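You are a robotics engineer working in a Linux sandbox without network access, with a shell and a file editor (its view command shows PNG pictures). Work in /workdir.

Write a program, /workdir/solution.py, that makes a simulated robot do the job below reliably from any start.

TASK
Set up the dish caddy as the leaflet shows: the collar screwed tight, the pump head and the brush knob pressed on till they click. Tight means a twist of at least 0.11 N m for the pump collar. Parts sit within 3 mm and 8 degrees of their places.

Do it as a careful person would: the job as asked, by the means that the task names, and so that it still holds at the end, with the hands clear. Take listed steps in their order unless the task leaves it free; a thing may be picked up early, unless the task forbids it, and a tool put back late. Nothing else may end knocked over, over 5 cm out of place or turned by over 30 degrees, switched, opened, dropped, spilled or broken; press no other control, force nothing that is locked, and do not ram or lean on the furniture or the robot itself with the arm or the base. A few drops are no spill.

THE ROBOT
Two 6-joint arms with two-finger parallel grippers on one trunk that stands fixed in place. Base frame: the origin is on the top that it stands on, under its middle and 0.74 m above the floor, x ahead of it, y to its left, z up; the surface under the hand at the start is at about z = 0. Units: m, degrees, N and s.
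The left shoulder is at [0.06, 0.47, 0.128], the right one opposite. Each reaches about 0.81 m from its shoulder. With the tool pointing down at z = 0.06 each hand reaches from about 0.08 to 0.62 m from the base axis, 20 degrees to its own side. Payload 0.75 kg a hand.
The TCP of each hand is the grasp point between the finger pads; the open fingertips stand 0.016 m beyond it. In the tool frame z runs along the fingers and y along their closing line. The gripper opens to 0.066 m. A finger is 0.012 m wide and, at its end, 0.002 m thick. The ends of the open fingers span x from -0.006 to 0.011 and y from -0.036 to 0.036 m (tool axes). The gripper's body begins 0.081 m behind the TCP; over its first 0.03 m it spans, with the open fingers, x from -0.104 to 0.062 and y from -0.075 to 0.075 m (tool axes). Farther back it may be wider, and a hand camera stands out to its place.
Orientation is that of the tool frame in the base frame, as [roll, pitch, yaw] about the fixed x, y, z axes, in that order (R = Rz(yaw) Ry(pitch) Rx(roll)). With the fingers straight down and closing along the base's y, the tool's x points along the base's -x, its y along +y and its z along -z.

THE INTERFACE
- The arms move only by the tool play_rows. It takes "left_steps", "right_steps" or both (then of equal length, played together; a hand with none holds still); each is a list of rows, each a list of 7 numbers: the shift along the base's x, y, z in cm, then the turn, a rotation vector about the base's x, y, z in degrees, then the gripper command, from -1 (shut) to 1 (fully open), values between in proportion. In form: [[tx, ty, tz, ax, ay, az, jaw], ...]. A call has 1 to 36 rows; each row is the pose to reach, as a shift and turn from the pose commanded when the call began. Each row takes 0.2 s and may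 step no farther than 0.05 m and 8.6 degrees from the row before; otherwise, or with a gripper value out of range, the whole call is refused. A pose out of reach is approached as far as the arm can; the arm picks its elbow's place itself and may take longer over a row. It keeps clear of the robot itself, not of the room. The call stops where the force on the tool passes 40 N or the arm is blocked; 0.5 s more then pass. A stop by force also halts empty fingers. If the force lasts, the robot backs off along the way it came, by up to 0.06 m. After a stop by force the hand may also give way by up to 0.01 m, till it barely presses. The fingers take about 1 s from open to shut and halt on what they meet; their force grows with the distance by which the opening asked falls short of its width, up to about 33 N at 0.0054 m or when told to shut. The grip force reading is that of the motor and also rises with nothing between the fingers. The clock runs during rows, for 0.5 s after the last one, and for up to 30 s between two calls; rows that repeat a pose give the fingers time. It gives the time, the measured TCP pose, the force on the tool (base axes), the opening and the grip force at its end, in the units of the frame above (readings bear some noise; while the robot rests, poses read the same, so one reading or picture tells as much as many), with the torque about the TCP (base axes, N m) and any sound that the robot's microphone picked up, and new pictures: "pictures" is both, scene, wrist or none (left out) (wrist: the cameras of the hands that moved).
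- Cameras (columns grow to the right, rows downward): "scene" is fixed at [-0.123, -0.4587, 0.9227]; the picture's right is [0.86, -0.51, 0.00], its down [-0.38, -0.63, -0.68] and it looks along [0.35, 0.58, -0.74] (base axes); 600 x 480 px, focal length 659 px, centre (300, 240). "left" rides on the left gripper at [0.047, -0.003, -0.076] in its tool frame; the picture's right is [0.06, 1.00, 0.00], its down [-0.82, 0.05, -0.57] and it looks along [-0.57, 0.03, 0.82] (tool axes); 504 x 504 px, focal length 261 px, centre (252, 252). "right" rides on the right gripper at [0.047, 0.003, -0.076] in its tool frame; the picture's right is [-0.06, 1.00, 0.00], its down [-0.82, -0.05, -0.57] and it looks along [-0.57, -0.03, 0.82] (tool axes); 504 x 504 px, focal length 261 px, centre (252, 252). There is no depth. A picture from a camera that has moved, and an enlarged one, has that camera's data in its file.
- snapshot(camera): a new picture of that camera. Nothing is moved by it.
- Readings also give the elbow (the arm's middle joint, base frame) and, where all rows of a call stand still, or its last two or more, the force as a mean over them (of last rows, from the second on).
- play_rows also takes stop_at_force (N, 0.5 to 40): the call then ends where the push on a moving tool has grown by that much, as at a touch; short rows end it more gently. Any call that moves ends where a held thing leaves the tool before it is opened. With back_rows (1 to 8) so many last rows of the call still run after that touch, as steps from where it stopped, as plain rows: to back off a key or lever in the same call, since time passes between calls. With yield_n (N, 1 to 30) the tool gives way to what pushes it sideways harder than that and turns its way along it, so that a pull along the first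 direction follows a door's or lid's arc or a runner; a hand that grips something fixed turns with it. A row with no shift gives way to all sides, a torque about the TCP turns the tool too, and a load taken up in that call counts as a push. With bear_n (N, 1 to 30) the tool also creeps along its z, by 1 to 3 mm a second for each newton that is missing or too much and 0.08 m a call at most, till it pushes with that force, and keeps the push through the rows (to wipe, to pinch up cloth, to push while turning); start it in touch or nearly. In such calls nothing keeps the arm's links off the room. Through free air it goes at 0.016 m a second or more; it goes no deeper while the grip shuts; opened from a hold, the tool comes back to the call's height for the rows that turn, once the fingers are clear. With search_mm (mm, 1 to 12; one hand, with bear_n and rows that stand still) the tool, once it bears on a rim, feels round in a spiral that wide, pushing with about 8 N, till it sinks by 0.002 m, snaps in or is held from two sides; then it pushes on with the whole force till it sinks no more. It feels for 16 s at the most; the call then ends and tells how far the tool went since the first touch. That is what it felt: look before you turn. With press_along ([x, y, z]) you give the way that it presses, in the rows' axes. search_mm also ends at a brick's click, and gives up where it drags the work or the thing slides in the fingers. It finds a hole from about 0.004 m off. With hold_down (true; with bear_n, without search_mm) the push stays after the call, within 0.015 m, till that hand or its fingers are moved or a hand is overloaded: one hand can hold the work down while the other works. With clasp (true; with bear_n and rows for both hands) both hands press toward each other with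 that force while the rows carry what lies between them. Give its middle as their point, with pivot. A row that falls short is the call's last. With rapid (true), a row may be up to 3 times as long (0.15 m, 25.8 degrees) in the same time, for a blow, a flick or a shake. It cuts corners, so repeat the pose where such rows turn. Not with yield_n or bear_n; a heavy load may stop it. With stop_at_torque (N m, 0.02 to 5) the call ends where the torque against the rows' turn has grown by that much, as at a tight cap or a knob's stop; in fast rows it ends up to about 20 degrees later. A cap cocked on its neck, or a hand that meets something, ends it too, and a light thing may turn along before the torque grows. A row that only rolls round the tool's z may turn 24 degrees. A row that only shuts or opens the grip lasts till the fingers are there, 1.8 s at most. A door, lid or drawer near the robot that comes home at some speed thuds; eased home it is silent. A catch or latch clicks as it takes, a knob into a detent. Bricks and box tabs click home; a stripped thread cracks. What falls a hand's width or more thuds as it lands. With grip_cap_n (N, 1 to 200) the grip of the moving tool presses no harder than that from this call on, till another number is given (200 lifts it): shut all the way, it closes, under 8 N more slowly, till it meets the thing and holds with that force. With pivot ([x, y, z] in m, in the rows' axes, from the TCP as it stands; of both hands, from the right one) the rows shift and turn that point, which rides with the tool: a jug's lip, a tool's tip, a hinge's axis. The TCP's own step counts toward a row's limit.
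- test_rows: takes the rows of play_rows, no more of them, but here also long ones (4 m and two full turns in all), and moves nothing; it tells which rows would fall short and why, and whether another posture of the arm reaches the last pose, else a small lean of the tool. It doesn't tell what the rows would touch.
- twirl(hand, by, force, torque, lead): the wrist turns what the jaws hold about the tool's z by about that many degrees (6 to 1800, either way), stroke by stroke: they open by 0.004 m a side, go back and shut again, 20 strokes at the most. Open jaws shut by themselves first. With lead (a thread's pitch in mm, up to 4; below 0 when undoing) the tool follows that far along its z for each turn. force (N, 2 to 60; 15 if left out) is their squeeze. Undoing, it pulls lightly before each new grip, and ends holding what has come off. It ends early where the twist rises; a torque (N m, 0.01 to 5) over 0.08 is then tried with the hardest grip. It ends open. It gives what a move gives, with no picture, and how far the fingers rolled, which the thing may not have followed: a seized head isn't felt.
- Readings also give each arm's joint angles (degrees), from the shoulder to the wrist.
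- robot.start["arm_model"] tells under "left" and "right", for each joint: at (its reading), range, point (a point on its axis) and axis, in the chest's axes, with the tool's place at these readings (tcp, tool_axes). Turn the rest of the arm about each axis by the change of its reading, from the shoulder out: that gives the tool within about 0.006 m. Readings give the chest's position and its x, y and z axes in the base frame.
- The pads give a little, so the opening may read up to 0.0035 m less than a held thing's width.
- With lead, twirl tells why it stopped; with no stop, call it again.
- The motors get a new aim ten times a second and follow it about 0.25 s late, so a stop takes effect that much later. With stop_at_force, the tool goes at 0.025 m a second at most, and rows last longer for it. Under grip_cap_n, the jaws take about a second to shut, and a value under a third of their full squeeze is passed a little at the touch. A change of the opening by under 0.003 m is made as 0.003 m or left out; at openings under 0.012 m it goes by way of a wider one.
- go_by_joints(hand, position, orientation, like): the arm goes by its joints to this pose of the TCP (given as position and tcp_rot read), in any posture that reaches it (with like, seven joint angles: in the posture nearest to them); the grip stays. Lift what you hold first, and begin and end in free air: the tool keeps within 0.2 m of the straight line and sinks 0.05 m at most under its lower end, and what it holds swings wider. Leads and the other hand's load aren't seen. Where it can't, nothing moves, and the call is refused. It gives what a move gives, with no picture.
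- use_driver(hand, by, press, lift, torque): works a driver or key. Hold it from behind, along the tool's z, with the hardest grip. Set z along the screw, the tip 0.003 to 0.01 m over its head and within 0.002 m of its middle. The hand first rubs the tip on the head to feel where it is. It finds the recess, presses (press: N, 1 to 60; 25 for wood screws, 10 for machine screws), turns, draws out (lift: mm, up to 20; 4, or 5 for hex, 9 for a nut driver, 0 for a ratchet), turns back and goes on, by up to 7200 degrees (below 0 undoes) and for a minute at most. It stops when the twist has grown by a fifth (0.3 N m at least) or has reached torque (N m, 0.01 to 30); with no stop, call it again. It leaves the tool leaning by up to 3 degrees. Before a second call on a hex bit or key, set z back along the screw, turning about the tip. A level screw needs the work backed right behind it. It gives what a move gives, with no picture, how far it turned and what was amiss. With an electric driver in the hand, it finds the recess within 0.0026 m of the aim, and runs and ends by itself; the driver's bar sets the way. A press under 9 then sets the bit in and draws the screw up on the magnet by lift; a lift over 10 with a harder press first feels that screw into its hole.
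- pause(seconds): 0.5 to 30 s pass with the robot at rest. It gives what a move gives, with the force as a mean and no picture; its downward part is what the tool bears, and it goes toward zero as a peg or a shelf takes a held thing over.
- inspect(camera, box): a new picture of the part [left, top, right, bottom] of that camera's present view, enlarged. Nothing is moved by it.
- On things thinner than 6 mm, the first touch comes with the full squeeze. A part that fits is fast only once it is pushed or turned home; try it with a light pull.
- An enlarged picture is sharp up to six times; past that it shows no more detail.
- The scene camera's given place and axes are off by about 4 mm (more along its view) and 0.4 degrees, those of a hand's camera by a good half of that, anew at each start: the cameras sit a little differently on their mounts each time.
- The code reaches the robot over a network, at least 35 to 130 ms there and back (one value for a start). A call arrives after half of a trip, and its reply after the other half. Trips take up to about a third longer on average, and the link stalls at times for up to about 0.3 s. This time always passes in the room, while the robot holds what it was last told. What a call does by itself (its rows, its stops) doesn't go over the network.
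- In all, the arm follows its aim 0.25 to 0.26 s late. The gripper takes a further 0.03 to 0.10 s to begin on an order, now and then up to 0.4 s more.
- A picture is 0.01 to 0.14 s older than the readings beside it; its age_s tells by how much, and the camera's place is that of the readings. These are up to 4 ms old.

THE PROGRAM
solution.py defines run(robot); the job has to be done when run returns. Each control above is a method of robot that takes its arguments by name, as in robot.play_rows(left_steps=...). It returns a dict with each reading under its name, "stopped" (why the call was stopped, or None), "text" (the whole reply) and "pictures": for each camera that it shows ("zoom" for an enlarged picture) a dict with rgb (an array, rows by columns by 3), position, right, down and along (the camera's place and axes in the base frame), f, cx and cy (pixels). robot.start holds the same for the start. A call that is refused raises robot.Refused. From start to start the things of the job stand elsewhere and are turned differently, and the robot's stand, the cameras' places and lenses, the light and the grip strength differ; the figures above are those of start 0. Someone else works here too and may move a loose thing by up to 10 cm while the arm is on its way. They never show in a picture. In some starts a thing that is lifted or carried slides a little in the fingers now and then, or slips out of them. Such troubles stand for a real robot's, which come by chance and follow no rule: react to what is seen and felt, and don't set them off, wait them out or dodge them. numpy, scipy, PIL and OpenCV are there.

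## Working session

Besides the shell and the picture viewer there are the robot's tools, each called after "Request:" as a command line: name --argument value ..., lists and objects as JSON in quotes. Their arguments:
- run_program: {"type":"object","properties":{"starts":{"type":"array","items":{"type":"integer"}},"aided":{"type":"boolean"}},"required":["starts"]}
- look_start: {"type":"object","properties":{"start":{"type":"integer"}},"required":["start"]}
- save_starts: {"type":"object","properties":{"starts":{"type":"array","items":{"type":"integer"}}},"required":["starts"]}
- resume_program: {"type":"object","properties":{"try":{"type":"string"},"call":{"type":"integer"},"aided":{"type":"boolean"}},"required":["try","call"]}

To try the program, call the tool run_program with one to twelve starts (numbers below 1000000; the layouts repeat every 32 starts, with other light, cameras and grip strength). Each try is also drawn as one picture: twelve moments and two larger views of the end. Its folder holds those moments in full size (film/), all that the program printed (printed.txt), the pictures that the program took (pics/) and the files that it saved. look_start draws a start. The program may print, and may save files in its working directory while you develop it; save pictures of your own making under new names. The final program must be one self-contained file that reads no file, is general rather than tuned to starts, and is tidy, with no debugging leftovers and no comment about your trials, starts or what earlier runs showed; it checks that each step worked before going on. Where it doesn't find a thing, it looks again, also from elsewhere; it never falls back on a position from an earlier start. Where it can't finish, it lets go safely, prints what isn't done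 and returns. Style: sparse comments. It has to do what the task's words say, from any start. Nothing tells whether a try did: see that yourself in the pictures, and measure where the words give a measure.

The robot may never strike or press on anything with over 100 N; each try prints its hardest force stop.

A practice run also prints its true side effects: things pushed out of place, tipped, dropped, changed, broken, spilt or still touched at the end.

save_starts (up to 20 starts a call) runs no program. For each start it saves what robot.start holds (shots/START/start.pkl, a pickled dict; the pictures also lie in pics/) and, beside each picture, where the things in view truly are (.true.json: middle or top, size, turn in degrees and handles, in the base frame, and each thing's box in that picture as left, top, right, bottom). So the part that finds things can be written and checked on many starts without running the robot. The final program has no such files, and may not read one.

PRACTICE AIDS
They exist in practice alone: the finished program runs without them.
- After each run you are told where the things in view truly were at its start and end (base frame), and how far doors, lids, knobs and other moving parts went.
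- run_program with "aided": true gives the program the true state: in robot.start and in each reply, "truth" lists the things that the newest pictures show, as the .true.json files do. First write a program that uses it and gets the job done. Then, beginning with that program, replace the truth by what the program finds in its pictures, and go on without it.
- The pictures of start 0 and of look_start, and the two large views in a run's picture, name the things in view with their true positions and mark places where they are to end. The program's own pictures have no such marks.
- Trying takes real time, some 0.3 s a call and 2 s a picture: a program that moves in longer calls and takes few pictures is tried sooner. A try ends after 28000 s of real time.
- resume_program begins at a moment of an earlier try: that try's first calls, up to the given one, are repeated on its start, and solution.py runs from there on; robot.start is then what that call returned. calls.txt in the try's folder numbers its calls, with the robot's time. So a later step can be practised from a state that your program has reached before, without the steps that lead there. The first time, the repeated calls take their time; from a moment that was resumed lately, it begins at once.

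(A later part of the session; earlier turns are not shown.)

```bash
cd /workdir; cat src/a_geometry.py src/b_arm.py
```

```text
"""Sets up the dish caddy.

Every part is an outline model fitted to the hand camera's pictures. The caddy
serves as the gauge for the hand's true pose, and the joints are steered with
their friction allowed for.
"""
import itertools

import cv2
import numpy as np
from scipy import ndimage
from scipy.spatial.transform import Rotation

MM = 1e-3
DEG = np.pi / 180


# ---------------------------------------------------------------- geometry

def pose(position=(0, 0, 0), rotation=None, yaw=0.0):
    T = np.eye(4)
    T[:3, 3] = position
    if rotation is None:
        T[:2, :2] = [[np.cos(yaw), -np.sin(yaw)], [np.sin(yaw), np.cos(yaw)]]
    else:
        T[:3, :3] = rotation
    return T


def turn(rotvec):
    return cv2.Rodrigues(np.array(rotvec, float))[0]


def rotvec_of(R):
    return Rotation.from_matrix(R).as_rotvec()


def inv(T):
    return pose(-T[:3, :3].T @ T[:3, 3], T[:3, :3].T)


def apply(T, points):
    return points @ T[:3, :3].T + T[:3, 3]


def twist(v):
    return pose(v[:3], turn(v[3:]))


def untwist(T):
    return np.r_[T[:3, 3], rotvec_of(T[:3, :3])]


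def shifted(T, by):
    return pose(T[:3, 3] + by, T[:3, :3])


def yaw_of(T):
    return np.arctan2(T[1, 0], T[0, 0])


def tilt_of(T):
    return np.arccos(np.clip(T[2, 2], -1, 1))


def wrap(angle, period=2 * np.pi):
    return (angle + period / 2) % period - period / 2


def unit(v):
    return v / (np.linalg.norm(v, axis=-1, keepdims=True) + 1e-12)


def spread(xy, z, tilt, yaw):
    """Standard deviations of a pose, given in mm and degrees."""
    return np.array([xy * MM, xy * MM, z * MM, tilt * DEG, tilt * DEG, yaw * DEG])


class Frame:
    """A pose in a parent frame; a fit may correct it."""

    def __init__(self, T, parent=None):
        self.T, self.parent, self.unknown = T, parent, self

    def chain(self):
        return [self] + (self.parent.chain() if self.parent else [])

    def world(self):
        return self.parent.world() @ self.T if self.parent else self.T

    def attach(self, parent):
        self.T = inv(parent.world()) @ self.world() if parent else self.world()
        self.parent = parent

    def sensitivity(self):
        return np.eye(6)

    def deviation(self, mean):
        return untwist(inv(mean) @ self.T)

    def correct(self, step):
        self.T = self.T @ twist(step)


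class Posture:
    """Where an arm's calibration puts its tool at these joint readings."""

    def __init__(self, arm, q):
        self.unknown, self.q, self.error, self.T = arm, q, None, None

    def chain(self):
        return [self]

    def world(self):
        if self.error is not self.unknown.error:
            self.error, self.T = self.unknown.error, self.unknown.tool(self.q)
        return self.T

    def sensitivity(self):
        return self.unknown.sensitivity(self.q)


def ring(z, radius, hx=None, hy=None, edge=1.0):
    """A circle or rounded rectangle, in mm; edge is how well it shows in a picture."""
    return z * MM, radius * MM, (hx or radius) * MM, (hy or radius) * MM, edge


class Loft:
    """A solid, or a hole, swept through level rings."""

    CORNERS = ((1, 1), (-1, 1), (-1, -1), (1, -1))

    def __init__(self, *rings, at=(0, 0), hole=False, sides=1.0):
        self.rings, self.at, self.hole, self.sides = np.array(rings), np.array(at) * MM, hole, sides
        self.round = np.allclose(self.rings[:, 1], self.rings[:, 2])

    def distance(self, points):
        z, heights = points[..., 2], self.rings[:, 0]
        r, hx, hy = (np.interp(z, heights, self.rings[:, k]) for k in (1, 2, 3))
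        x = np.abs(points[..., 0] - self.at[0]) - hx + r
        y = np.abs(points[..., 1] - self.at[1]) - hy + r
        side = np.hypot(np.maximum(x, 0), np.maximum(y, 0)) + np.minimum(np.maximum(x, y), 0) - r
        end = np.maximum(heights[0] - z, z - heights[-1])
        return np.hypot(np.maximum(side, 0), np.maximum(end, 0)) + np.minimum(np.maximum(side, end), 0)

    def rim(self, index, step):
        z, r, hx, hy, edge = self.rings[index]
        angles, centres = [], []
        arc = max(int(np.pi / 2 * r / step), 7 if self.round else 1)
        for k, corner in enumerate(self.CORNERS):
            a = np.array([hx - r, hy - r]) * corner
            b = np.array([hx - r, hy - r]) * self.CORNERS[(k + 1) % 4]
            n = int(np.linalg.norm(b - a) / step)
            angles += [(k + (i + 0.5) / arc) * np.pi / 2 for i in range(arc)] + [(k + 1) * np.pi / 2] * n
            centres += [a] * arc + [a + (b - a) * (i + 0.5) / n for i in range(n)]
        c, s, one = np.cos(angles), np.sin(angles), np.ones(len(angles))
        return np.c_[self.at + centres + r * np.c_[c, s], z * one, -s, c, 0 * one, edge * one]

    def limbs(self, eye, step):
        """The outline of the side as seen from eye."""
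        found = []
        for low, high in zip(self.rings, self.rings[1:]):
            n = int((high[0] - low[0]) / step)
            if n == 0 or self.hole or not self.sides:
                continue
            slope = (low[1] - high[1]) / (high[0] - low[0])
            for corner in [(0, 0)] if self.round else self.CORNERS:
                a, b = (self.at + (r[2:4] - r[1]) * corner for r in (low, high))
                to_eye = eye[:2] - a
                cos = (low[1] - slope * (eye[2] - low[0])) / (np.hypot(*to_eye) + 1e-9)
                for sign in (1, -1) if abs(cos) < 1 else ():
                    angle = np.arctan2(to_eye[1], to_eye[0]) + sign * np.arccos(cos)
                    out = np.array([np.cos(angle), np.sin(angle)])
                    if np.all(out * corner >= 0):
                        found.append(segment(np.r_[a + low[1] * out, low[0]],
                                             np.r_[b + high[1] * out, high[0]], n, self.sides))
        return found


def segment(a, b, n, weight=1.0):
    """Edge samples, each a row of point, direction and weight."""
    t = (np.arange(n)[:, None] + 0.5) / n
    return np.c_[a + (b - a) * t, np.tile(np.r_[unit(b - a), weight], (n, 1))]


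class Shape:
    RAY = np.r_[np.arange(1, 40, 1.3), np.arange(40, 130, 3)] * MM

    def __init__(self, *lofts, step=2.0):
        self.lofts, self.step = lofts, step * MM
        self.solids = [loft for loft in lofts if not loft.hole]
        self.rims = np.vstack([loft.rim(i, self.step) for loft in lofts
                               for i in np.flatnonzero(loft.rings[:, 4])])
        self.skin = np.vstack([loft.rim(i, 3 * self.step)[:, :3] for loft in self.solids
                               for i in range(len(loft.rings))])
        self.height = self.skin[:, 2].max()
        self.radius = np.hypot(*self.skin[:, :2].T).max()

    def distance(self, points):
        return np.min([loft.distance(points) for loft in self.solids], axis=0)

    def hides(self, points, eye):
        """Which of the points this shape covers as seen from eye."""
        middle = np.array([0, 0, self.height / 2])
        size = np.hypot(self.radius, self.height / 2)
        ray = unit(eye - points)
        along = np.sum((middle - points) * ray, axis=1)
        near = np.linalg.norm(points + ray * np.maximum(along, 0)[:, None] - middle, axis=1) < size
        begin = np.maximum(along[near] - size, 0)
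        probe = points[near, None] + ray[near, None] * (begin[:, None] + self.RAY)[..., None]
        inside = np.zeros(probe.shape[:2], bool)
        for loft in self.lofts:
            d = loft.distance(probe)
            inside = inside & (d > 0.15 * MM) if loft.hole else inside | (d < -0.15 * MM)
        near[near] = inside.any(axis=1)
        return near

    def edges(self, eye):
        return np.vstack([self.rims] + [limb for loft in self.lofts for limb in loft.limbs(eye, self.step)])
from a_geometry import *  #dev


# --------------------------------------------------------------------- arm

OPEN = 0.066
DOWN = pose(rotation=np.diag([-1.0, 1, -1]))


class Trouble(Exception):
    """A step went wrong in a way that a fresh attempt may mend."""


class Arm:
    """An arm's kinematics, their calibration, and moves that allow for joint friction."""

    AXES = np.eye(3)[[2, 1, 1, 2, 1, 2]]
    LINKS = np.array([[0, 0, 0], [0.06, 0, 0.3], [0, 0, 0.3], [0, 0, 0], [0, 0, 0], [0, 0, 0.2]])
    LOW = np.array([-170, -95, 22, -80, 12, -168]) * DEG
    HIGH = np.array([170, 67, 170, 80, 122, 168]) * DEG
    FRICTION = np.array([0.16, 1.0, 0.42, 0.12, 0.19, 0.17]) * DEG
    BREAKAWAY = np.array([0.06, 0.1, 0.13, 0.1, 0.08, 0.08]) * DEG
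    ERROR_SPREAD = np.r_[np.full(6, 2 * DEG), spread(3, 3, 0.2, 0.2), spread(0.5, 0.7, 0.3, 0.3)]

    def __init__(self, robot, side):
        self.robot, self.side = robot, side
        self.shoulder = np.add(robot.start["arm_model"][side]["point"][1], robot.start["chest position"])
        self.error = np.zeros(18)
        self.sag = np.zeros(6)
        self.opening = OPEN
        self.held = self.mount = self.hold = None
        self.clicked = False
        self.hand = Frame(np.eye(4))
        self.read(robot.start)
        self.aim = self.q

    def links(self, q):
        frames = [pose(self.shoulder)]
        for axis, link, angle in zip(self.AXES, self.LINKS, q):
            R = turn(axis * angle)
            frames.append(frames[-1] @ pose(R @ link, R))
        return frames

    def nominal_joints(self, T, beyond=np.nan):
        """Joint angles for one pose or an array of poses; beyond the arm's length, the elbow gets that angle."""
        upper, bend = np.hypot(*self.LINKS[1, ::2]), np.arctan2(*self.LINKS[1, ::2])
        fore = self.LINKS[2, 2]
        x, y, z = np.moveaxis(T[..., :3, 3] - self.LINKS[5, 2] * T[..., :3, 2] - self.shoulder, -1, 0)
        cos = (x * x + y * y + z * z - upper ** 2 - fore ** 2) / (2 * upper * fore)
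        elbow = np.where(np.abs(cos) < 1, np.arccos(np.clip(cos, -1, 1)), beyond)
        waist = np.arctan2(y, x)
        lift = np.arctan2(np.hypot(x, y), z) - np.arctan2(fore * np.sin(elbow), upper + fore * cos)
        angles = np.nan_to_num(np.stack([waist, lift + elbow], axis=-1))
        M = np.swapaxes(Rotation.from_euler("ZY", angles).as_matrix(), -1, -2) @ T[..., :3, :3]
        return np.stack([waist, lift - bend, elbow + bend, np.arctan2(M[..., 1, 2], M[..., 0, 2]),
                         np.arccos(np.clip(M[..., 2, 2], -1, 1)),
                         np.arctan2(M[..., 2, 1], -M[..., 2, 0])], axis=-1)

    def tool(self, q):
        return twist(self.error[6:12]) @ self.links(q + self.error[:6])[-1] @ twist(self.error[12:])

    def joints(self, T):
        T = inv(twist(self.error[6:12])) @ T @ inv(twist(self.error[12:]))
        return self.nominal_joints(T) - self.error[:6]

    def allows(self, q):
        return np.all((q > self.LOW) & (q < self.HIGH), axis=-1)

    def sensitivity(self, q):
        """How each calibration error moves the tool, in the tool's frame."""
        frames = self.links(q + self.error[:6])
        back = inv(frames[-1])
        hinges = [(back @ frame, axis) for frame, axis in zip(frames, self.AXES)]
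        hinges += [(back, axis) for axis in np.eye(3)]
        turns = np.array([np.r_[np.cross(T[:3, 3], T[:3, :3] @ a), T[:3, :3] @ a] for T, a in hinges]).T
        return np.c_[turns[:, :6], np.r_[back[:3, :3], np.zeros((3, 3))], turns[:, 6:], np.eye(6)]

    def deviation(self, mean):
        return self.error - mean

    def correct(self, step):
        self.error = self.error + step

    def read(self, reply):
        self.reply = reply
        rotation = Rotation.from_euler("xyz", reply[self.side + "_tcp_rot"], degrees=True).as_matrix()
        self.q = self.nominal_joints(pose(reply[self.side + "_position"], rotation), beyond=0.0)
        self.width = reply[self.side + "_gripper_width"]
        self.push, self.twist = reply[self.side + "_force"][2], reply[self.side + "_torque"][2]
        self.clicked |= any(sound in str(reply.get("heard")) for sound in ("snap", "click"))
        self.hand = Frame(self.hand.T, Posture(self, self.q))
        if self.held:
            self.held.parent = self.hand

    def play(self, aims, **options):
        """Send these joint aims as rows."""
        for first in range(0, len(aims), 36):
            start, rows = self.links(self.aim)[-1], []
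            for aim in aims[first:first + 36]:
                T = self.links(aim)[-1]
                rows.append([*(T[:3, 3] - start[:3, 3]) * 100, *rotvec_of(T[:3, :3] @ start[:3, :3].T) / DEG,
                             2 * self.opening / OPEN - 1])
            try:
                self.read(self.robot.play_rows(**{self.side + "_steps": np.round(rows, 4).tolist()}, **options))
            except self.robot.Refused as refusal:
                raise Trouble(str(refusal)) from None
            self.aim = aim
            if self.reply["stopped"]:
                self.aim = self.q
                raise Trouble(self.reply["stopped"])

    def follow(self, path, **options):
        """Lead each joint along the path by as much as its friction holds it back."""
        behind, aims = self.q, []
        for q in path:
            behind = np.clip(behind, q - self.BREAKAWAY, q + self.BREAKAWAY)
            aims.append(q + self.sag + self.FRICTION * (q - behind) / self.BREAKAWAY)
        self.play(self.spaced(aims + aims[-1:]), **options)

    def spaced(self, aims):
        rows, last = [], self.aim
        for aim in aims:
            n = int(self.length(last, aim) / 0.04) + 1
            rows += [last + (aim - last) * (k + 1) / n for k in range(n)]
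            last = aim
        return rows

    def length(self, a, b):
        step = untwist(inv(self.links(a)[-1]) @ self.links(b)[-1])
        return max(np.linalg.norm(step[:3]), 0.3 * np.linalg.norm(step[3:]), 0.3 * np.abs(a - b).max())

    def travel(self, *stations, pace=0.025):
        """Go through free air along straight lines in joint space."""
        corners = np.array([self.q, *stations])
        ends = np.cumsum([0] + [self.length(a, b) + 1e-9 for a, b in zip(corners, corners[1:])])
        along = eased(int(ends[-1] / pace + np.sqrt(ends[-1] / pace) * 2) + 1) * ends[-1]
        self.free_move([np.array([np.interp(s, ends, joint) for joint in corners.T]) for s in along])

    def free_move(self, path):
        far = self.length(self.q, path[-1]) > 0.06
        self.follow(path)
        self.sag = np.clip(self.sag + (path[-1] - self.q) * (0.7 if far else 0.3), -3 * DEG, 3 * DEG)

    def line(self, target, pace):
        start = self.hand.world()
        shift, rotation = target[:3, 3] - start[:3, 3], rotvec_of(target[:3, :3] @ start[:3, :3].T)
        size = max(np.linalg.norm(shift), 0.3 * np.linalg.norm(rotation))
        poses = [pose(start[:3, 3] + shift * t, turn(rotation * t) @ start[:3, :3])
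                 for t in eased(int(1.5 * size / pace) + 2)]
        path = self.joints(np.array(poses) @ inv(self.hand.T))
        if not np.all((path > self.LOW - 2 * DEG) & (path < self.HIGH + 2 * DEG)):
            raise Trouble("out of reach")
        return list(path)

    def miss(self, target, point=(0, 0, 0)):
        """How far a point of the tool is from where the target pose would have it."""
        point = np.array(point, float)
        return apply(self.hand.world(), point) - apply(target, point)

    def move(self, target, pace=0.015, within=None, point=(0, 0, 0)):
        """Go straight to a pose, and correct until the point is within that distance."""
        for _ in range(4):
            self.free_move(self.line(target, pace))
            if within is None or np.linalg.norm(self.miss(target, point) * (1, 1, 0.4)) < within:
                break

    def grip(self, opening, **options):
        self.opening = min(opening, OPEN)
        self.play([self.aim] * 2, **options)

    def relax(self):
        """Take the lead off the joints, so that they stay put while the fingers move."""
        self.follow([self.q])

    def has_lost_hold(self):
        return self.held is not None and self.width < self.hold


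def eased(n):
    return (1 - np.cos(np.arange(1, n + 1) / n * np.pi)) / 2
```

```bash
cd /workdir; cat src/c_vision.py src/d_parts.py
```

```text
from a_geometry import *  #dev


# ------------------------------------------------------------------ vision

FINGER_OUTLINE = np.array([[15.0, 15.4, -15], [8.7, 1.6, 16.5], [8.7, 0, 16.5],
                           [-1.2, 0, 16.6], [-21.9, 5.8, -40]]) * MM
FINGER_BULK = np.array([[-1.2, 0, 16.6], [8.7, 0, 16.5], [8.7, 1.7, 16.5], [-1.2, 1.7, 16.6],
                        [-23, 5.5, -42], [22, 5.5, -42], [20, 27, -42], [-23, 27, -42],
                        [-22, 5.5, -65], [26, 5.5, -52], [26, 34, -42], [26, 90, -52]]) * MM


def grid(centre, half, cell, z):
    x, y = (c + np.arange(-round(h / cell), round(h / cell) + 1) * cell for c, h in zip(centre, half))
    return np.stack(np.meshgrid(x, y, [z]), axis=-1)[:, :, 0]


class View:
    """A picture and the frame of its camera."""

    def __init__(self, picture, camera, opening=None):
        self.rgb, self.f, self.camera = picture["rgb"], picture["f"], camera
        self.centre = np.array([picture["cx"], picture["cy"]]) - 0.5
        self.image = cv2.GaussianBlur(self.rgb.astype(np.float32), (0, 0), 0.6)
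        self.opening, self.range = opening, 1.6 if opening is None else 0.62
        self.clear = np.ones(self.rgb.shape[:2], np.uint8)
        if opening is not None:
            self.mask_fingers()
        self.grey = self.table_grey()

    def mask_fingers(self):
        self.clear[:] = 1
        for side in (1, -1):
            corners = (FINGER_BULK + (0, self.opening / 2, 0)) * (1, side, 1)
            pixels = self.project(apply(inv(self.camera.T), corners))
            cv2.fillConvexPoly(self.clear, cv2.convexHull(np.round(pixels).astype(np.int32)), 0)
        margin = 2 * int(1.5 + self.f / 260) + 1
        self.clear = cv2.erode(self.clear, np.ones((margin, margin), np.uint8))

    def project(self, points):
        return points[..., :2] / np.maximum(points[..., 2:], 1e-3) * self.f + self.centre

    def pixels(self, points):
        return self.project(apply(inv(self.camera.world()), points))

    def shows(self, pixels):
        h, w = self.clear.shape
        x, y = np.moveaxis(np.round(np.clip(pixels, 0, (w - 1, h - 1))).astype(int), -1, 0)
        return (x > 2) & (y > 2) & (x < w - 3) & (y < h - 3) & (self.clear[y, x] > 0)

    def sample(self, pixels):
        pixels = pixels.astype(np.float32)
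        return cv2.remap(self.image, pixels[..., 0], pixels[..., 1], cv2.INTER_CUBIC,
                         borderMode=cv2.BORDER_REPLICATE)

    def colours(self, pixels):
        """Chroma and log brightness, taken against the grey of the table."""
        colour = np.maximum(self.sample(pixels) + 4, 1) / (self.grey + 4)
        total = colour.sum(axis=-1, keepdims=True)
        return np.concatenate([-np.diff(colour, axis=-1) / total, np.log(total / 3)], axis=-1)

    def table_grey(self):
        pixels = self.pixels(grid((0.22, 0.2), (0.24, 0.36), 0.008, 0.0)).reshape(-1, 2)
        colour = self.sample(pixels[None])[0][self.shows(pixels)]
        colour = colour[(np.ptp(colour, axis=1) < 0.2 * colour.max(axis=1)) & (colour.max(axis=1) > 70)]
        return np.median(colour, axis=0) if len(colour) > 20 else np.array([150.0, 148, 140])

    def normals(self, T, edges):
        pixels = self.project(apply(T, edges[:, :3]))
        along = unit(self.project(apply(T, edges[:, :3] + edges[:, 3:6] * 1e-4)) - pixels)
        return pixels, np.c_[along[:, 1], -along[:, 0]]

    def slopes(self, pixels, normal, offsets):
        """The change of colour across each edge sample, at these offsets along its normal."""
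        line = pixels[:, None] + normal[:, None] * offsets[None, :, None]
        along = np.c_[-normal[:, 1], normal[:, 0]][:, None]
        profile = sum(self.sample(line + k * along) for k in (-1.2, 0, 1.2)) / 3
        return profile[:, 2:] - profile[:, :-2], profile[:, 1:-1]


def peak(strength, score, offsets):
    """Place and height of the best local maximum in each row."""
    is_peak = (strength[:, 1:-1] >= strength[:, :-2]) & (strength[:, 1:-1] > strength[:, 2:])
    score = score[:, 1:-1] * is_peak
    k, rows = score.argmax(axis=1) + 1, np.arange(len(score))
    a, b, c = strength[rows, k - 1], strength[rows, k], strength[rows, k + 1]
    place = offsets[k] + np.clip(0.25 * (a - c) / np.minimum(a - 2 * b + c, -1e-6), -0.25, 0.25)
    return place, b * (score.max(axis=1) > 0)


class Match:
    """Edge samples of a frame, each with the line in the picture that it should lie on."""

    def __init__(self, view, frame, points, targets, normal, weight):
        self.view, self.frame, self.points = view, frame, points
        self.targets, self.normal, self.weight = targets, normal, weight

    def residuals(self):
        in_camera = apply(inv(self.view.camera.world()) @ self.frame.world(), self.points)
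        return np.sum((self.view.project(in_camera) - self.targets) * self.normal, axis=1), in_camera

    def linearise(self, columns, size):
        error, p = self.residuals()
        slope = np.c_[self.normal, -np.sum(self.normal * p[:, :2], axis=1) / p[:, 2]] * self.view.f / p[:, 2:]
        J = np.zeros((len(error), size))
        for sign, frame in ((1, self.frame), (-1, self.view.camera)):
            for link in frame.chain():
                if link.unknown in columns:
                    T = inv(link.world()) @ self.view.camera.world()
                    push = slope @ T[:3, :3].T
                    J[:, columns[link.unknown]] += sign * np.c_[push, np.cross(apply(T, p), push)] @ link.sensitivity()
        return error, J

    def support(self, tolerance=0.8):
        """The weight of the samples that lie on an edge in the picture."""
        return np.sum(self.weight * np.exp(-(self.residuals()[0] / tolerance) ** 2))


def visible_edges(view, thing, others):
    T, eye = thing.world(), view.camera.world()[:3, 3]
    edges = thing.shape.edges(apply(inv(T), eye))
    in_camera = apply(inv(view.camera.world()) @ T, edges[:, :3])
    edges = edges[view.shows(view.project(in_camera)) & (in_camera[:, 2] > 0.02)]
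    for other in dict.fromkeys([thing, *others]):
        if len(edges):
            back = inv(other.world())
            edges = edges[~other.shape.hides(apply(back @ T, edges[:, :3]), apply(back, eye))]
    return edges


def match_edges(view, frame, edges, reach):
    pixels, normal = view.normals(inv(view.camera.world()) @ frame.world(), edges)
    offsets = np.arange(-np.ceil(reach) - 1, np.ceil(reach) + 1.01, 0.5)
    strength = np.linalg.norm(view.slopes(pixels, normal, offsets)[0], axis=2)
    offsets = offsets[1:-1]
    place, height = peak(strength, np.sqrt(strength) * np.exp(-(offsets / reach) ** 2), offsets)
    targets = pixels + normal * place[:, None]
    weight = edges[:, 6] * np.clip((height - 2) / 10, 0, 1) * view.shows(targets)
    return Match(view, frame, edges[:, :3], targets, normal, weight)


def solve(matches, priors, scale, rounds=2):
    """Correct the unknowns, each given with its prior mean and spread, so that the matches agree."""
    stiffness = np.concatenate([sigma for _, sigma in priors.values()]) ** -2.0
    ends = np.cumsum([0] + [len(sigma) for _, sigma in priors.values()])
    columns = {unknown: slice(a, b) for unknown, a, b in zip(priors, ends, ends[1:])}
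    for _ in range(rounds):
        H = np.diag(stiffness)
        b = stiffness * np.concatenate([unknown.deviation(mean) for unknown, (mean, _) in priors.items()])
        for match in matches:
            error, J = match.linearise(columns, len(b))
            weight = match.weight / (1 + (error / scale) ** 2) ** 2
            H += J.T @ (J * weight[:, None])
            b += J.T @ (weight * error)
        step = np.linalg.solve(H, -b)
        for unknown, column in columns.items():
            unknown.correct(step[column])


def refine(sightings, priors, reaches):
    """Fit edges given as (view, frame, samples), narrowing the search step by step."""
    for reach in reaches:
        matches = [match_edges(view, frame, edges, reach) for view, frame, edges in sightings]
        solve(matches, priors, reach / 2)
    return matches


def placement(picture):
    axes = np.array([picture["right"], picture["down"], picture["along"]]).T
    return pose(picture["position"], Rotation.from_matrix(axes).as_matrix())


def finger_edges(opening):
    """The fingers' outline, directed so that the normals point off the fingers."""
    edges = []
    for side in (1, -1):
        a, b, _, _, e = corners = (FINGER_OUTLINE + (0, opening / 2, 0)) * (1, side, 1)
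        for start, end, n in ((b, a, 14), (corners[3], corners[2], 6), (e, corners[3], 20)):
            edges.append(segment(start + (end - start) * 0.06, end - (end - start) * 0.06, n)
                         * [1, 1, 1, side, side, side, 1])
    return np.vstack(edges)


def find_mount(pictures, nominal):
    """Where the camera sits on the hand, from the fingers in (picture, opening) pairs."""
    hand = Frame(np.eye(4))
    camera = Frame(nominal, hand)
    views = [(View(picture, camera), finger_edges(opening)) for picture, opening in pictures]
    for reach in (16, 10, 6, 3, 2, 2):
        matches = []
        for view, edges in views:
            pixels, normal = view.normals(inv(camera.T), edges)
            offsets = np.arange(-reach - 1, reach + 1.01, 0.5)
            slope, colour = view.slopes(pixels, normal, offsets)
            rise = slope.mean(axis=2) * (colour.mean(axis=2) - slope.mean(axis=2) / 2 < 120)
            place, height = peak(rise, np.maximum(rise, 0), offsets[1:-1])
            matches.append(Match(view, hand, edges[:, :3], pixels + normal * place[:, None], normal,
                                 np.clip(height / 25, 0, 1) ** 2))
        solve(matches, {camera: (nominal, spread(4, 4, 0.45, 0.45))}, max(0.5, reach * 0.3), 3)
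    return camera.T
from c_vision import *  #dev


# ------------------------------------------------------------------- parts

def well(at, floor, top, *section):
    return Loft(ring(floor, *section, edge=0), ring(top, *section), ring(top + 5, *section, edge=0),
                at=(at, 0), hole=True)


def sponge_shape(width):
    return Shape(Loft(ring(1.5, 3.2, width / 2, 32.7, 0.5), ring(70.1, 3.2, width / 2, 32.7)))


SHAPES = {
    "caddy": Shape(Loft(ring(0, 11, 97.7, 46.8, 0), ring(34, 10.4, 97.7, 46.8), sides=0),
                   well(-64, 6, 34, 4.5, 25.5, 25.5), well(4, 20, 34, 27.5), well(68, 6, 34, 3.4, 19.5, 38.5),
                   step=3),
    "bottle": Shape(Loft(ring(1.5, 4.8, 24.8, 24.8, 0.5), ring(86.7, 4.8, 24.8, 24.8)),
                    Loft(ring(86.7, 12.3, edge=0.3), ring(102.8, 12.3)), well(0, 20, 102.8, 8.3), step=3),
    "holder": Shape(Loft(ring(0, 22, edge=0.5), ring(45.9, 22)), well(0, 8, 45.9, 4.5)),
    "pump": Shape(Loft(ring(0, 2.9, edge=0), ring(64, 2.9, edge=0), ring(70.5, 7.7, edge=0.5), ring(91, 7.7, edge=0)),
                  Loft(ring(91, 12.3, edge=0), ring(92.2, 12.3)),
                  Loft(ring(92.2, 6, edge=0), ring(110.3, 6, edge=0.5)),
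                  Loft(ring(110.3, 4, edge=0), ring(120, 4, edge=0.5))),
    "collar": Shape(Loft(ring(0, 16.1, edge=0.7), ring(15.7, 16.1)), well(0, -1, 15.7, 6.2)),
    "head": Shape(Loft(ring(0, 10.5, edge=0.5), ring(17.5, 10.4)),
                  Loft(ring(12, 1, 3.5, 13.5, 0.3), ring(16.3, 1, 3.5, 13.5), at=(0, -21.6))),
    "cup": Shape(Loft(ring(1.5, 27, edge=0.5), ring(25.8, 27)), well(0, 3, 25.8, 23.6)),
    "brush": Shape(Loft(ring(0, 20, edge=0), ring(23.5, 20, edge=0), sides=0),
                   Loft(ring(23.5, 22), ring(34.4, 22), ring(36.5, 20.2, edge=0)),
                   Loft(ring(36.5, 6, edge=0.5), ring(45.3, 6, edge=0.5))),
    "knob": Shape(Loft(ring(1.5, 16.8, edge=0.7), ring(18.2, 16.8, edge=0), ring(25.7, 14.2))),
    "basket": Shape(Loft(ring(1.5, 3, 18.9, 37.9, 0.5), ring(45.9, 3, 18.9, 37.9)), well(0, 3, 45.9, 1, 16.9, 35.9)),
    "sponge": sponge_shape(27.6),
}


class Part:
    """What a part looks like from above.

    face is the height of its top outline in mm, tint its red-green and green-blue
    chroma, shade its log brightness against the table with the spread of that, and
    symmetry how many times it repeats in a full turn (0 for a round one).
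    """

    def __init__(self, name, face, tint, shade, symmetry):
        self.name, self.shape, self.face = name, SHAPES[name], face * MM
        self.tint, self.shade, self.symmetry = np.array(tint), shade, symmetry

    def likeness(self, colours):
        size = np.linalg.norm(self.tint)
        along = self.tint / size
        off = colours[..., :2] - self.tint
        chi = ((off @ along / (0.014 + 0.25 * size)) ** 2 + (off @ (-along[1], along[0]) / (0.016 + 0.1 * size)) ** 2
               + ((colours[..., 2] - self.shade[0]) / self.shade[1]) ** 2)
        return (1 + chi / 4) ** -2


PARTS = {part.name: part for part in (
    Part("caddy", 34, (-0.055, -0.027), (-0.1, 0.6), 1),
    Part("bottle", 86.7, (0.21, 0.11), (-0.5, 0.5), 4),
    Part("holder", 45.9, (0.085, 0.115), (-0.12, 0.4), 0),
    Part("pump", 92.2, (-0.001, -0.006), (0.2, 0.3), 0),
    Part("collar", 15.7, (-0.002, -0.016), (-0.95, 0.4), 0),
    Part("head", 17, (-0.003, -0.016), (0.3, 0.3), 1),
    Part("cup", 25.8, (-0.003, -0.007), (0.05, 0.5), 0),
    Part("brush", 34.4, (0.067, 0.119), (0.0, 0.35), 0),
    Part("knob", 24, (-0.2, 0.107), (-0.22, 0.4), 0),
    Part("basket", 45.9, (-0.004, -0.013), (-0.15, 0.6), 2),
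    Part("sponge", 70.1, (0.183, 0.2), (-0.18, 0.35), 2),
)}


IN_HOLDER = pose((0, 0, 8 * MM))


class Thing(Frame):
    """A part at its place; home is the pose that its seat holds it in, if it is on one."""

    def __init__(self, name, T, parent=None):
        super().__init__(T, parent)
        self.name, self.part, self.shape = name, PARTS[name], SHAPES[name]
        self.home = T if parent else None

    def attach(self, parent):
        super().attach(parent)
        self.home, self.shape = None, SHAPES[self.name]

    def squeeze(self, width):
        if self.name == "sponge":
            self.shape = sponge_shape(max(width / MM - 0.4, 7))
```

```bash
cd /workdir; cat src/e_detect.py src/f_plan.py
```

```text
from d_parts import *  #dev


# --------------------------------------------------------------- detection

ABOVE = np.array([0, 0, 10.0])


class Stencil:
    """The outline and the footprint of a part in a resting pose, seen from straight above."""

    def __init__(self, part, rest, level, symmetry):
        self.part, self.rest, self.level, self.symmetry = part, rest, level, symmetry
        shape, eye = part.shape, apply(inv(rest), ABOVE)
        self.cell = 3 * MM if shape.radius > 0.08 else 1.5 * MM
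        edges = shape.edges(eye)
        edges = edges[~shape.hides(edges[:, :3], eye)]
        points, along = apply(rest, edges[:, :3]), edges[:, 3:6] @ rest[:3, :3].T
        self.points, self.angles = points[:, :2], np.arctan2(along[:, 0], -along[:, 1])
        self.weights = edges[:, 6] * np.exp(-((points[:, 2] - level) / 0.008) ** 2) * np.hypot(*along[:, :2].T)
        self.reach = np.hypot(*apply(rest, shape.skin)[:, :2].T).max()
        cells = grid((0, 0), (self.reach, self.reach), self.cell, -MM).reshape(-1, 3)
        self.footprint = cells[shape.hides(apply(inv(rest), cells), eye), :2]
        count = int(2 * np.pi * self.reach / (3 * self.cell) / symmetry) if symmetry else 1
        self.yaws = np.arange(count) * 2 * np.pi / count / max(symmetry, 1)

    def kernel(self, points, values, yaw):
        half = int(self.reach / self.cell) + 2
        x, y = np.round(points @ pose(yaw=yaw)[:2, :2].T / self.cell).astype(int).T + half
        kernel = np.zeros((2 * half + 1, 2 * half + 1), np.float32)
        np.add.at(kernel, (y, x), values)
        return kernel

    def search(self, view, centre, half, count=3):
        """The poses in this patch of the table where the part fits best."""
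        cells = grid(centre, np.add(half, self.reach), self.cell, self.level)
        pixels = view.pixels(cells)
        seen = view.shows(pixels) & (np.linalg.norm(cells - view.camera.world()[:3, 3], axis=2) < view.range)
        likeness = (self.part.likeness(view.colours(pixels)) * seen).astype(np.float32)
        likely = cv2.blur(likeness, (7, 7)) > 0.4
        if not likely.any():
            return []
        border = int(2 * self.reach / self.cell)
        window = tuple(slice(max(k.min() - border, 0), k.max() + border) for k in np.nonzero(likely))
        cells, pixels, seen, likeness = cells[window], pixels[window], seen[window], likeness[window]
        fields = edge_directions(view.sample(pixels), seen)
        best, best_yaw = np.zeros(seen.shape, np.float32), np.zeros(seen.shape)
        for yaw in self.yaws:
            angles = 2 * (self.angles + yaw)
            outline = sum(correlate(field, self.kernel(self.points, self.weights * wave(angles), yaw))
                          for field, wave in zip(fields, (np.cos, np.sin))) / self.weights.sum()
            score = outline * correlate(likeness, self.kernel(self.footprint, 1 / len(self.footprint), yaw))
            best_yaw[score > best] = yaw
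            best = np.maximum(best, score)
        best *= np.all(np.abs(cells[..., :2] - centre) <= half, axis=2)
        peaks = np.argwhere((best == ndimage.maximum_filter(best, 9)) & (best > max(0.04, 0.4 * best.max())))
        peaks = sorted(map(tuple, peaks), key=lambda k: -best[k])[:count]
        return [pose((*cells[k][:2], 0), yaw=best_yaw[k]) @ self.rest for k in peaks]

    def colour_fit(self, view, T):
        flat = T @ inv(self.rest)
        pixels = view.pixels(apply(flat, np.c_[self.footprint, np.full(len(self.footprint), self.level)]))
        seen = view.shows(pixels)
        return self.part.likeness(view.colours(pixels[None])[0])[seen].sum() / max(seen.sum(), 1), seen.mean()


def correlate(image, kernel):
    return cv2.filter2D(image, -1, kernel, borderType=cv2.BORDER_CONSTANT)


def edge_directions(image, seen):
    """Cosine and sine of twice the gradient's direction, fading out on faint edges."""
    dx, dy = (cv2.Sobel(image, -1, *order) / 8 for order in ((1, 0), (0, 1)))
    xx, yy, xy = (dx * dx).sum(axis=2), (dy * dy).sum(axis=2), (dx * dy).sum(axis=2)
    scale = cv2.erode(seen.astype(np.float32), np.ones((3, 3))) / (xx + yy + 80)
    return [cv2.GaussianBlur(field * scale, (0, 0), 0.7) for field in (xx - yy, 2 * xy)]


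STANDING = {name: Stencil(part, np.eye(4), part.face, part.symmetry) for name, part in PARTS.items()}


def judge(view, thing, stencil, others=(), freedom=spread(4, 2, 0.5, 6)):
    """Fit a supposed thing to the picture; returns how well it agrees and how much of it shows."""
    colour, seen = stencil.colour_fit(view, thing.world())
    if seen < 0.3:
        return 0.0, 0.0
    edges = visible_edges(view, thing, others)
    if len(edges) < 12:
        return 0.0, 0.0
    size = view.f * 0.004 / np.linalg.norm(thing.world()[:3, 3] - view.camera.world()[:3, 3])
    match, = refine([(view, thing, edges)], {thing: (thing.T, freedom)}, (size + 1.5, size / 2 + 1.5, 2))
    return match.support() / edges[:, 6].sum() * np.sqrt(stencil.colour_fit(view, thing.world())[0]), seen
from e_detect import *  #dev
from b_arm import *  #dev


# ---------------------------------------------------------------- planning

BODY = np.array([[[-32, -75, -105], [30, 75, -72]], [[-112, -22, -135], [-60, 22, -85]],
                 [[-60, -22, -135], [-30, 22, -98]], [[30, -12, -95], [62, 12, -70]],
                 [[-32, -32, -240], [32, 32, -100]]]) * MM
FINGER = np.array([[-72, -22, 24, 26], [-45, -28, 28, 26], [-15, -16, 17, 15.5], [16.5, -3, 9.5, 2.2]]) * MM
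PAD = np.array([2.0, 0, 11.5]) * MM
STRIP, CLUTTER = (-0.1, 0.6), 0.105  # beside this strip of y stand other jobs' things, up to that height


def box_distance(*beyond):
    beyond = np.stack(beyond)
    return np.linalg.norm(np.maximum(beyond, 0), axis=0) + np.minimum(beyond.max(axis=0), 0)


def gripper_distance(points, opening, fingers=True):
    x, y, z = points[..., 0], np.abs(points[..., 1]), points[..., 2]
    distances = [box_distance(np.maximum(a[0] - x, x - b[0]), y - b[1], np.maximum(a[2] - z, z - b[2]))
                 for a, b in BODY]
    if fingers:
        back, front, thick = (np.interp(z, FINGER[:, 0], FINGER[:, k]) for k in (1, 2, 3))
        y = y - opening / 2
        distances.append(box_distance(np.maximum(back - x, x - front), np.maximum(-y, y - thick),
                                      np.maximum(FINGER[0, 0] - z, z - FINGER[-1, 0])))
    return np.min(distances, axis=0)


def gripper_corners(opening):
    corners = [corner for box in BODY for corner in itertools.product(*box.T)]
    return np.array(corners + [(x, side * (opening / 2 + thick), z) for z, back, front, thick in FINGER
                               for x in (back, front) for side in (1, -1)])


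def carry(poses, points):
    return points @ np.swapaxes(poses[:, :3, :3], 1, 2) + poses[:, None, :3, 3]


def clearance(poses, opening, obstacles, held=None, tips=1):
    """The gap around the gripper, and what it holds, at each tool pose; at the fingertips it counts tips times."""

    def worth(points):
        return np.interp(points[..., 2], (-0.06, -0.005), (1, tips))

    corners = gripper_corners(opening)
    if held:
        corners = np.vstack([corners, apply(held.T, held.shape.skin)])
    weights = worth(corners)
    corners, inverses = carry(poses, corners), np.linalg.inv(poses)
    gap = np.full(len(poses), 1.0)
    for thing in obstacles:
        T = thing.world()
        if np.linalg.norm(poses[:, :2, 3] - T[:2, 3], axis=1).min() < 0.22 + thing.shape.radius:
            skin = carry(inverses, apply(T, thing.shape.skin))
            gap = np.min([gap, (thing.shape.distance(apply(inv(T), corners)) * weights).min(axis=1),
                          (gripper_distance(skin, opening) * worth(skin)).min(axis=1)], axis=0)
            if held:
                gap = np.minimum(gap, held.shape.distance(apply(inv(held.T), skin)).min(axis=1))
    body = corners[:, :8 * len(BODY)]
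    outside = np.maximum(np.minimum(body[..., 1] - STRIP[0], STRIP[1] - body[..., 1]), body[..., 2] - CLUTTER)
    return np.min([gap, 8 * corners[..., 2].min(axis=1), outside.min(axis=1).clip(0.004)], axis=0)


def fixture(position, *lofts):
    frame = Frame(pose(position))
    frame.shape = Shape(*lofts, step=5)
    return frame


def robot_fixtures(arms):
    trunk = fixture((0, 0, 0), Loft(ring(0, 52), ring(45, 52), ring(60, 35), ring(200, 20), ring(450, 20)))
    base = Loft(ring(0, 100), ring(22, 100), ring(24, 58), ring(170, 58))
    return [trunk] + [fixture((*arm.shoulder[:2], 0), base) for arm in arms]


def leaflet_fixture(foot, y):
    """A card that stands like a tent, with its near foot at that x."""
    return fixture((foot + 0.0965, y, 0), Loft(*(ring(z, 1, 96.5 - 0.36 * z, 220) for z in range(0, 266, 22))))


def grasp_pose(tip, yaw, lean, pad=PAD):
    """The tool in a part's frame, with the fingertips at that height on its axis."""
    height = tip + FINGER[-1, 0] - pad[2] + 4 * MM * abs(np.sin(lean))
    return pose((0, 0, height), yaw=yaw) @ pose(rotation=turn((0, -lean, 0))) @ DOWN @ pose(-pad)


def lowest(arm, T):
    points = gripper_corners(arm.opening)
    if arm.held:
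        points = np.vstack([points, apply(arm.held.T, arm.held.shape.skin)])
    return apply(T, points)[:, 2].min()


def lifted(arm, T, level):
    """Joints for this pose raised to a level, drawn in or leant where the arm is too short."""
    T = up(T, max(level - lowest(arm, T), 0))
    out = unit((T[:3, 3] - arm.shoulder) * (1, 1, 0))
    for inward, lean in sorted(itertools.product(np.arange(0, 0.2, 0.01), np.arange(0, 31, 5) * DEG),
                               key=lambda option: option[0] + 0.15 * option[1]):
        q = arm.joints(pose(T[:3, 3] - out * inward, turn(np.cross(out, (0, 0, lean))) @ T[:3, :3]))
        if arm.allows(q):
            return q
    return None


def route(arm, target, obstacles, floor):
    """Stations in joint space on the lowest clear way to the target."""
    goal, best = arm.joints(target), (-np.inf, None)
    if not arm.allows(goal):
        raise Trouble("out of reach")
    for level in np.arange(floor, 0.33, 0.02):
        rise, fall = lifted(arm, arm.tool(arm.q), level), lifted(arm, target, level)
        if rise is None or fall is None:
            continue
        shares = np.linspace(0, 1, int(arm.length(rise, fall) / 0.015) + 2)
        poses = np.array([arm.tool(rise + (fall - rise) * share) for share in shares])
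        gap = clearance(poses, arm.opening, obstacles, arm.held).min()
        if gap > best[0]:
            best = gap, (rise, fall, goal)
        if gap > 0.02:
            break
    if best[0] < 0.003:
        raise Trouble("no clear way")
    return best[1]


def posture_costs(arm, stages, obstacles):
    """How poor each option is, given as stages of (tool poses, opening) that it passes through."""
    cost = np.zeros(len(stages[0][0]))
    for poses, opening in stages:
        q = arm.joints(poses)
        room = np.nan_to_num(np.minimum(q - arm.LOW, arm.HIGH - q).min(axis=1))
        fine = (room > 2 * DEG) & np.isfinite(cost)
        gap = np.zeros(len(poses))
        if fine.any():
            gap[fine] = clearance(poses[fine], opening, obstacles, tips=6)
        worst = 3 * np.exp(-room.clip(0) / (8 * DEG)) + 6 * np.exp(-gap.clip(0) / 0.008)
        cost = np.where(gap > 0, np.maximum(cost, worst), np.inf)
    return cost + 0.15 * np.abs(np.nan_to_num(q[:, 5]))


def up(poses, height):
    return pose((0, 0, height)) @ poses


def back(poses, distance):
    return poses @ pose((0, 0, -distance))
```

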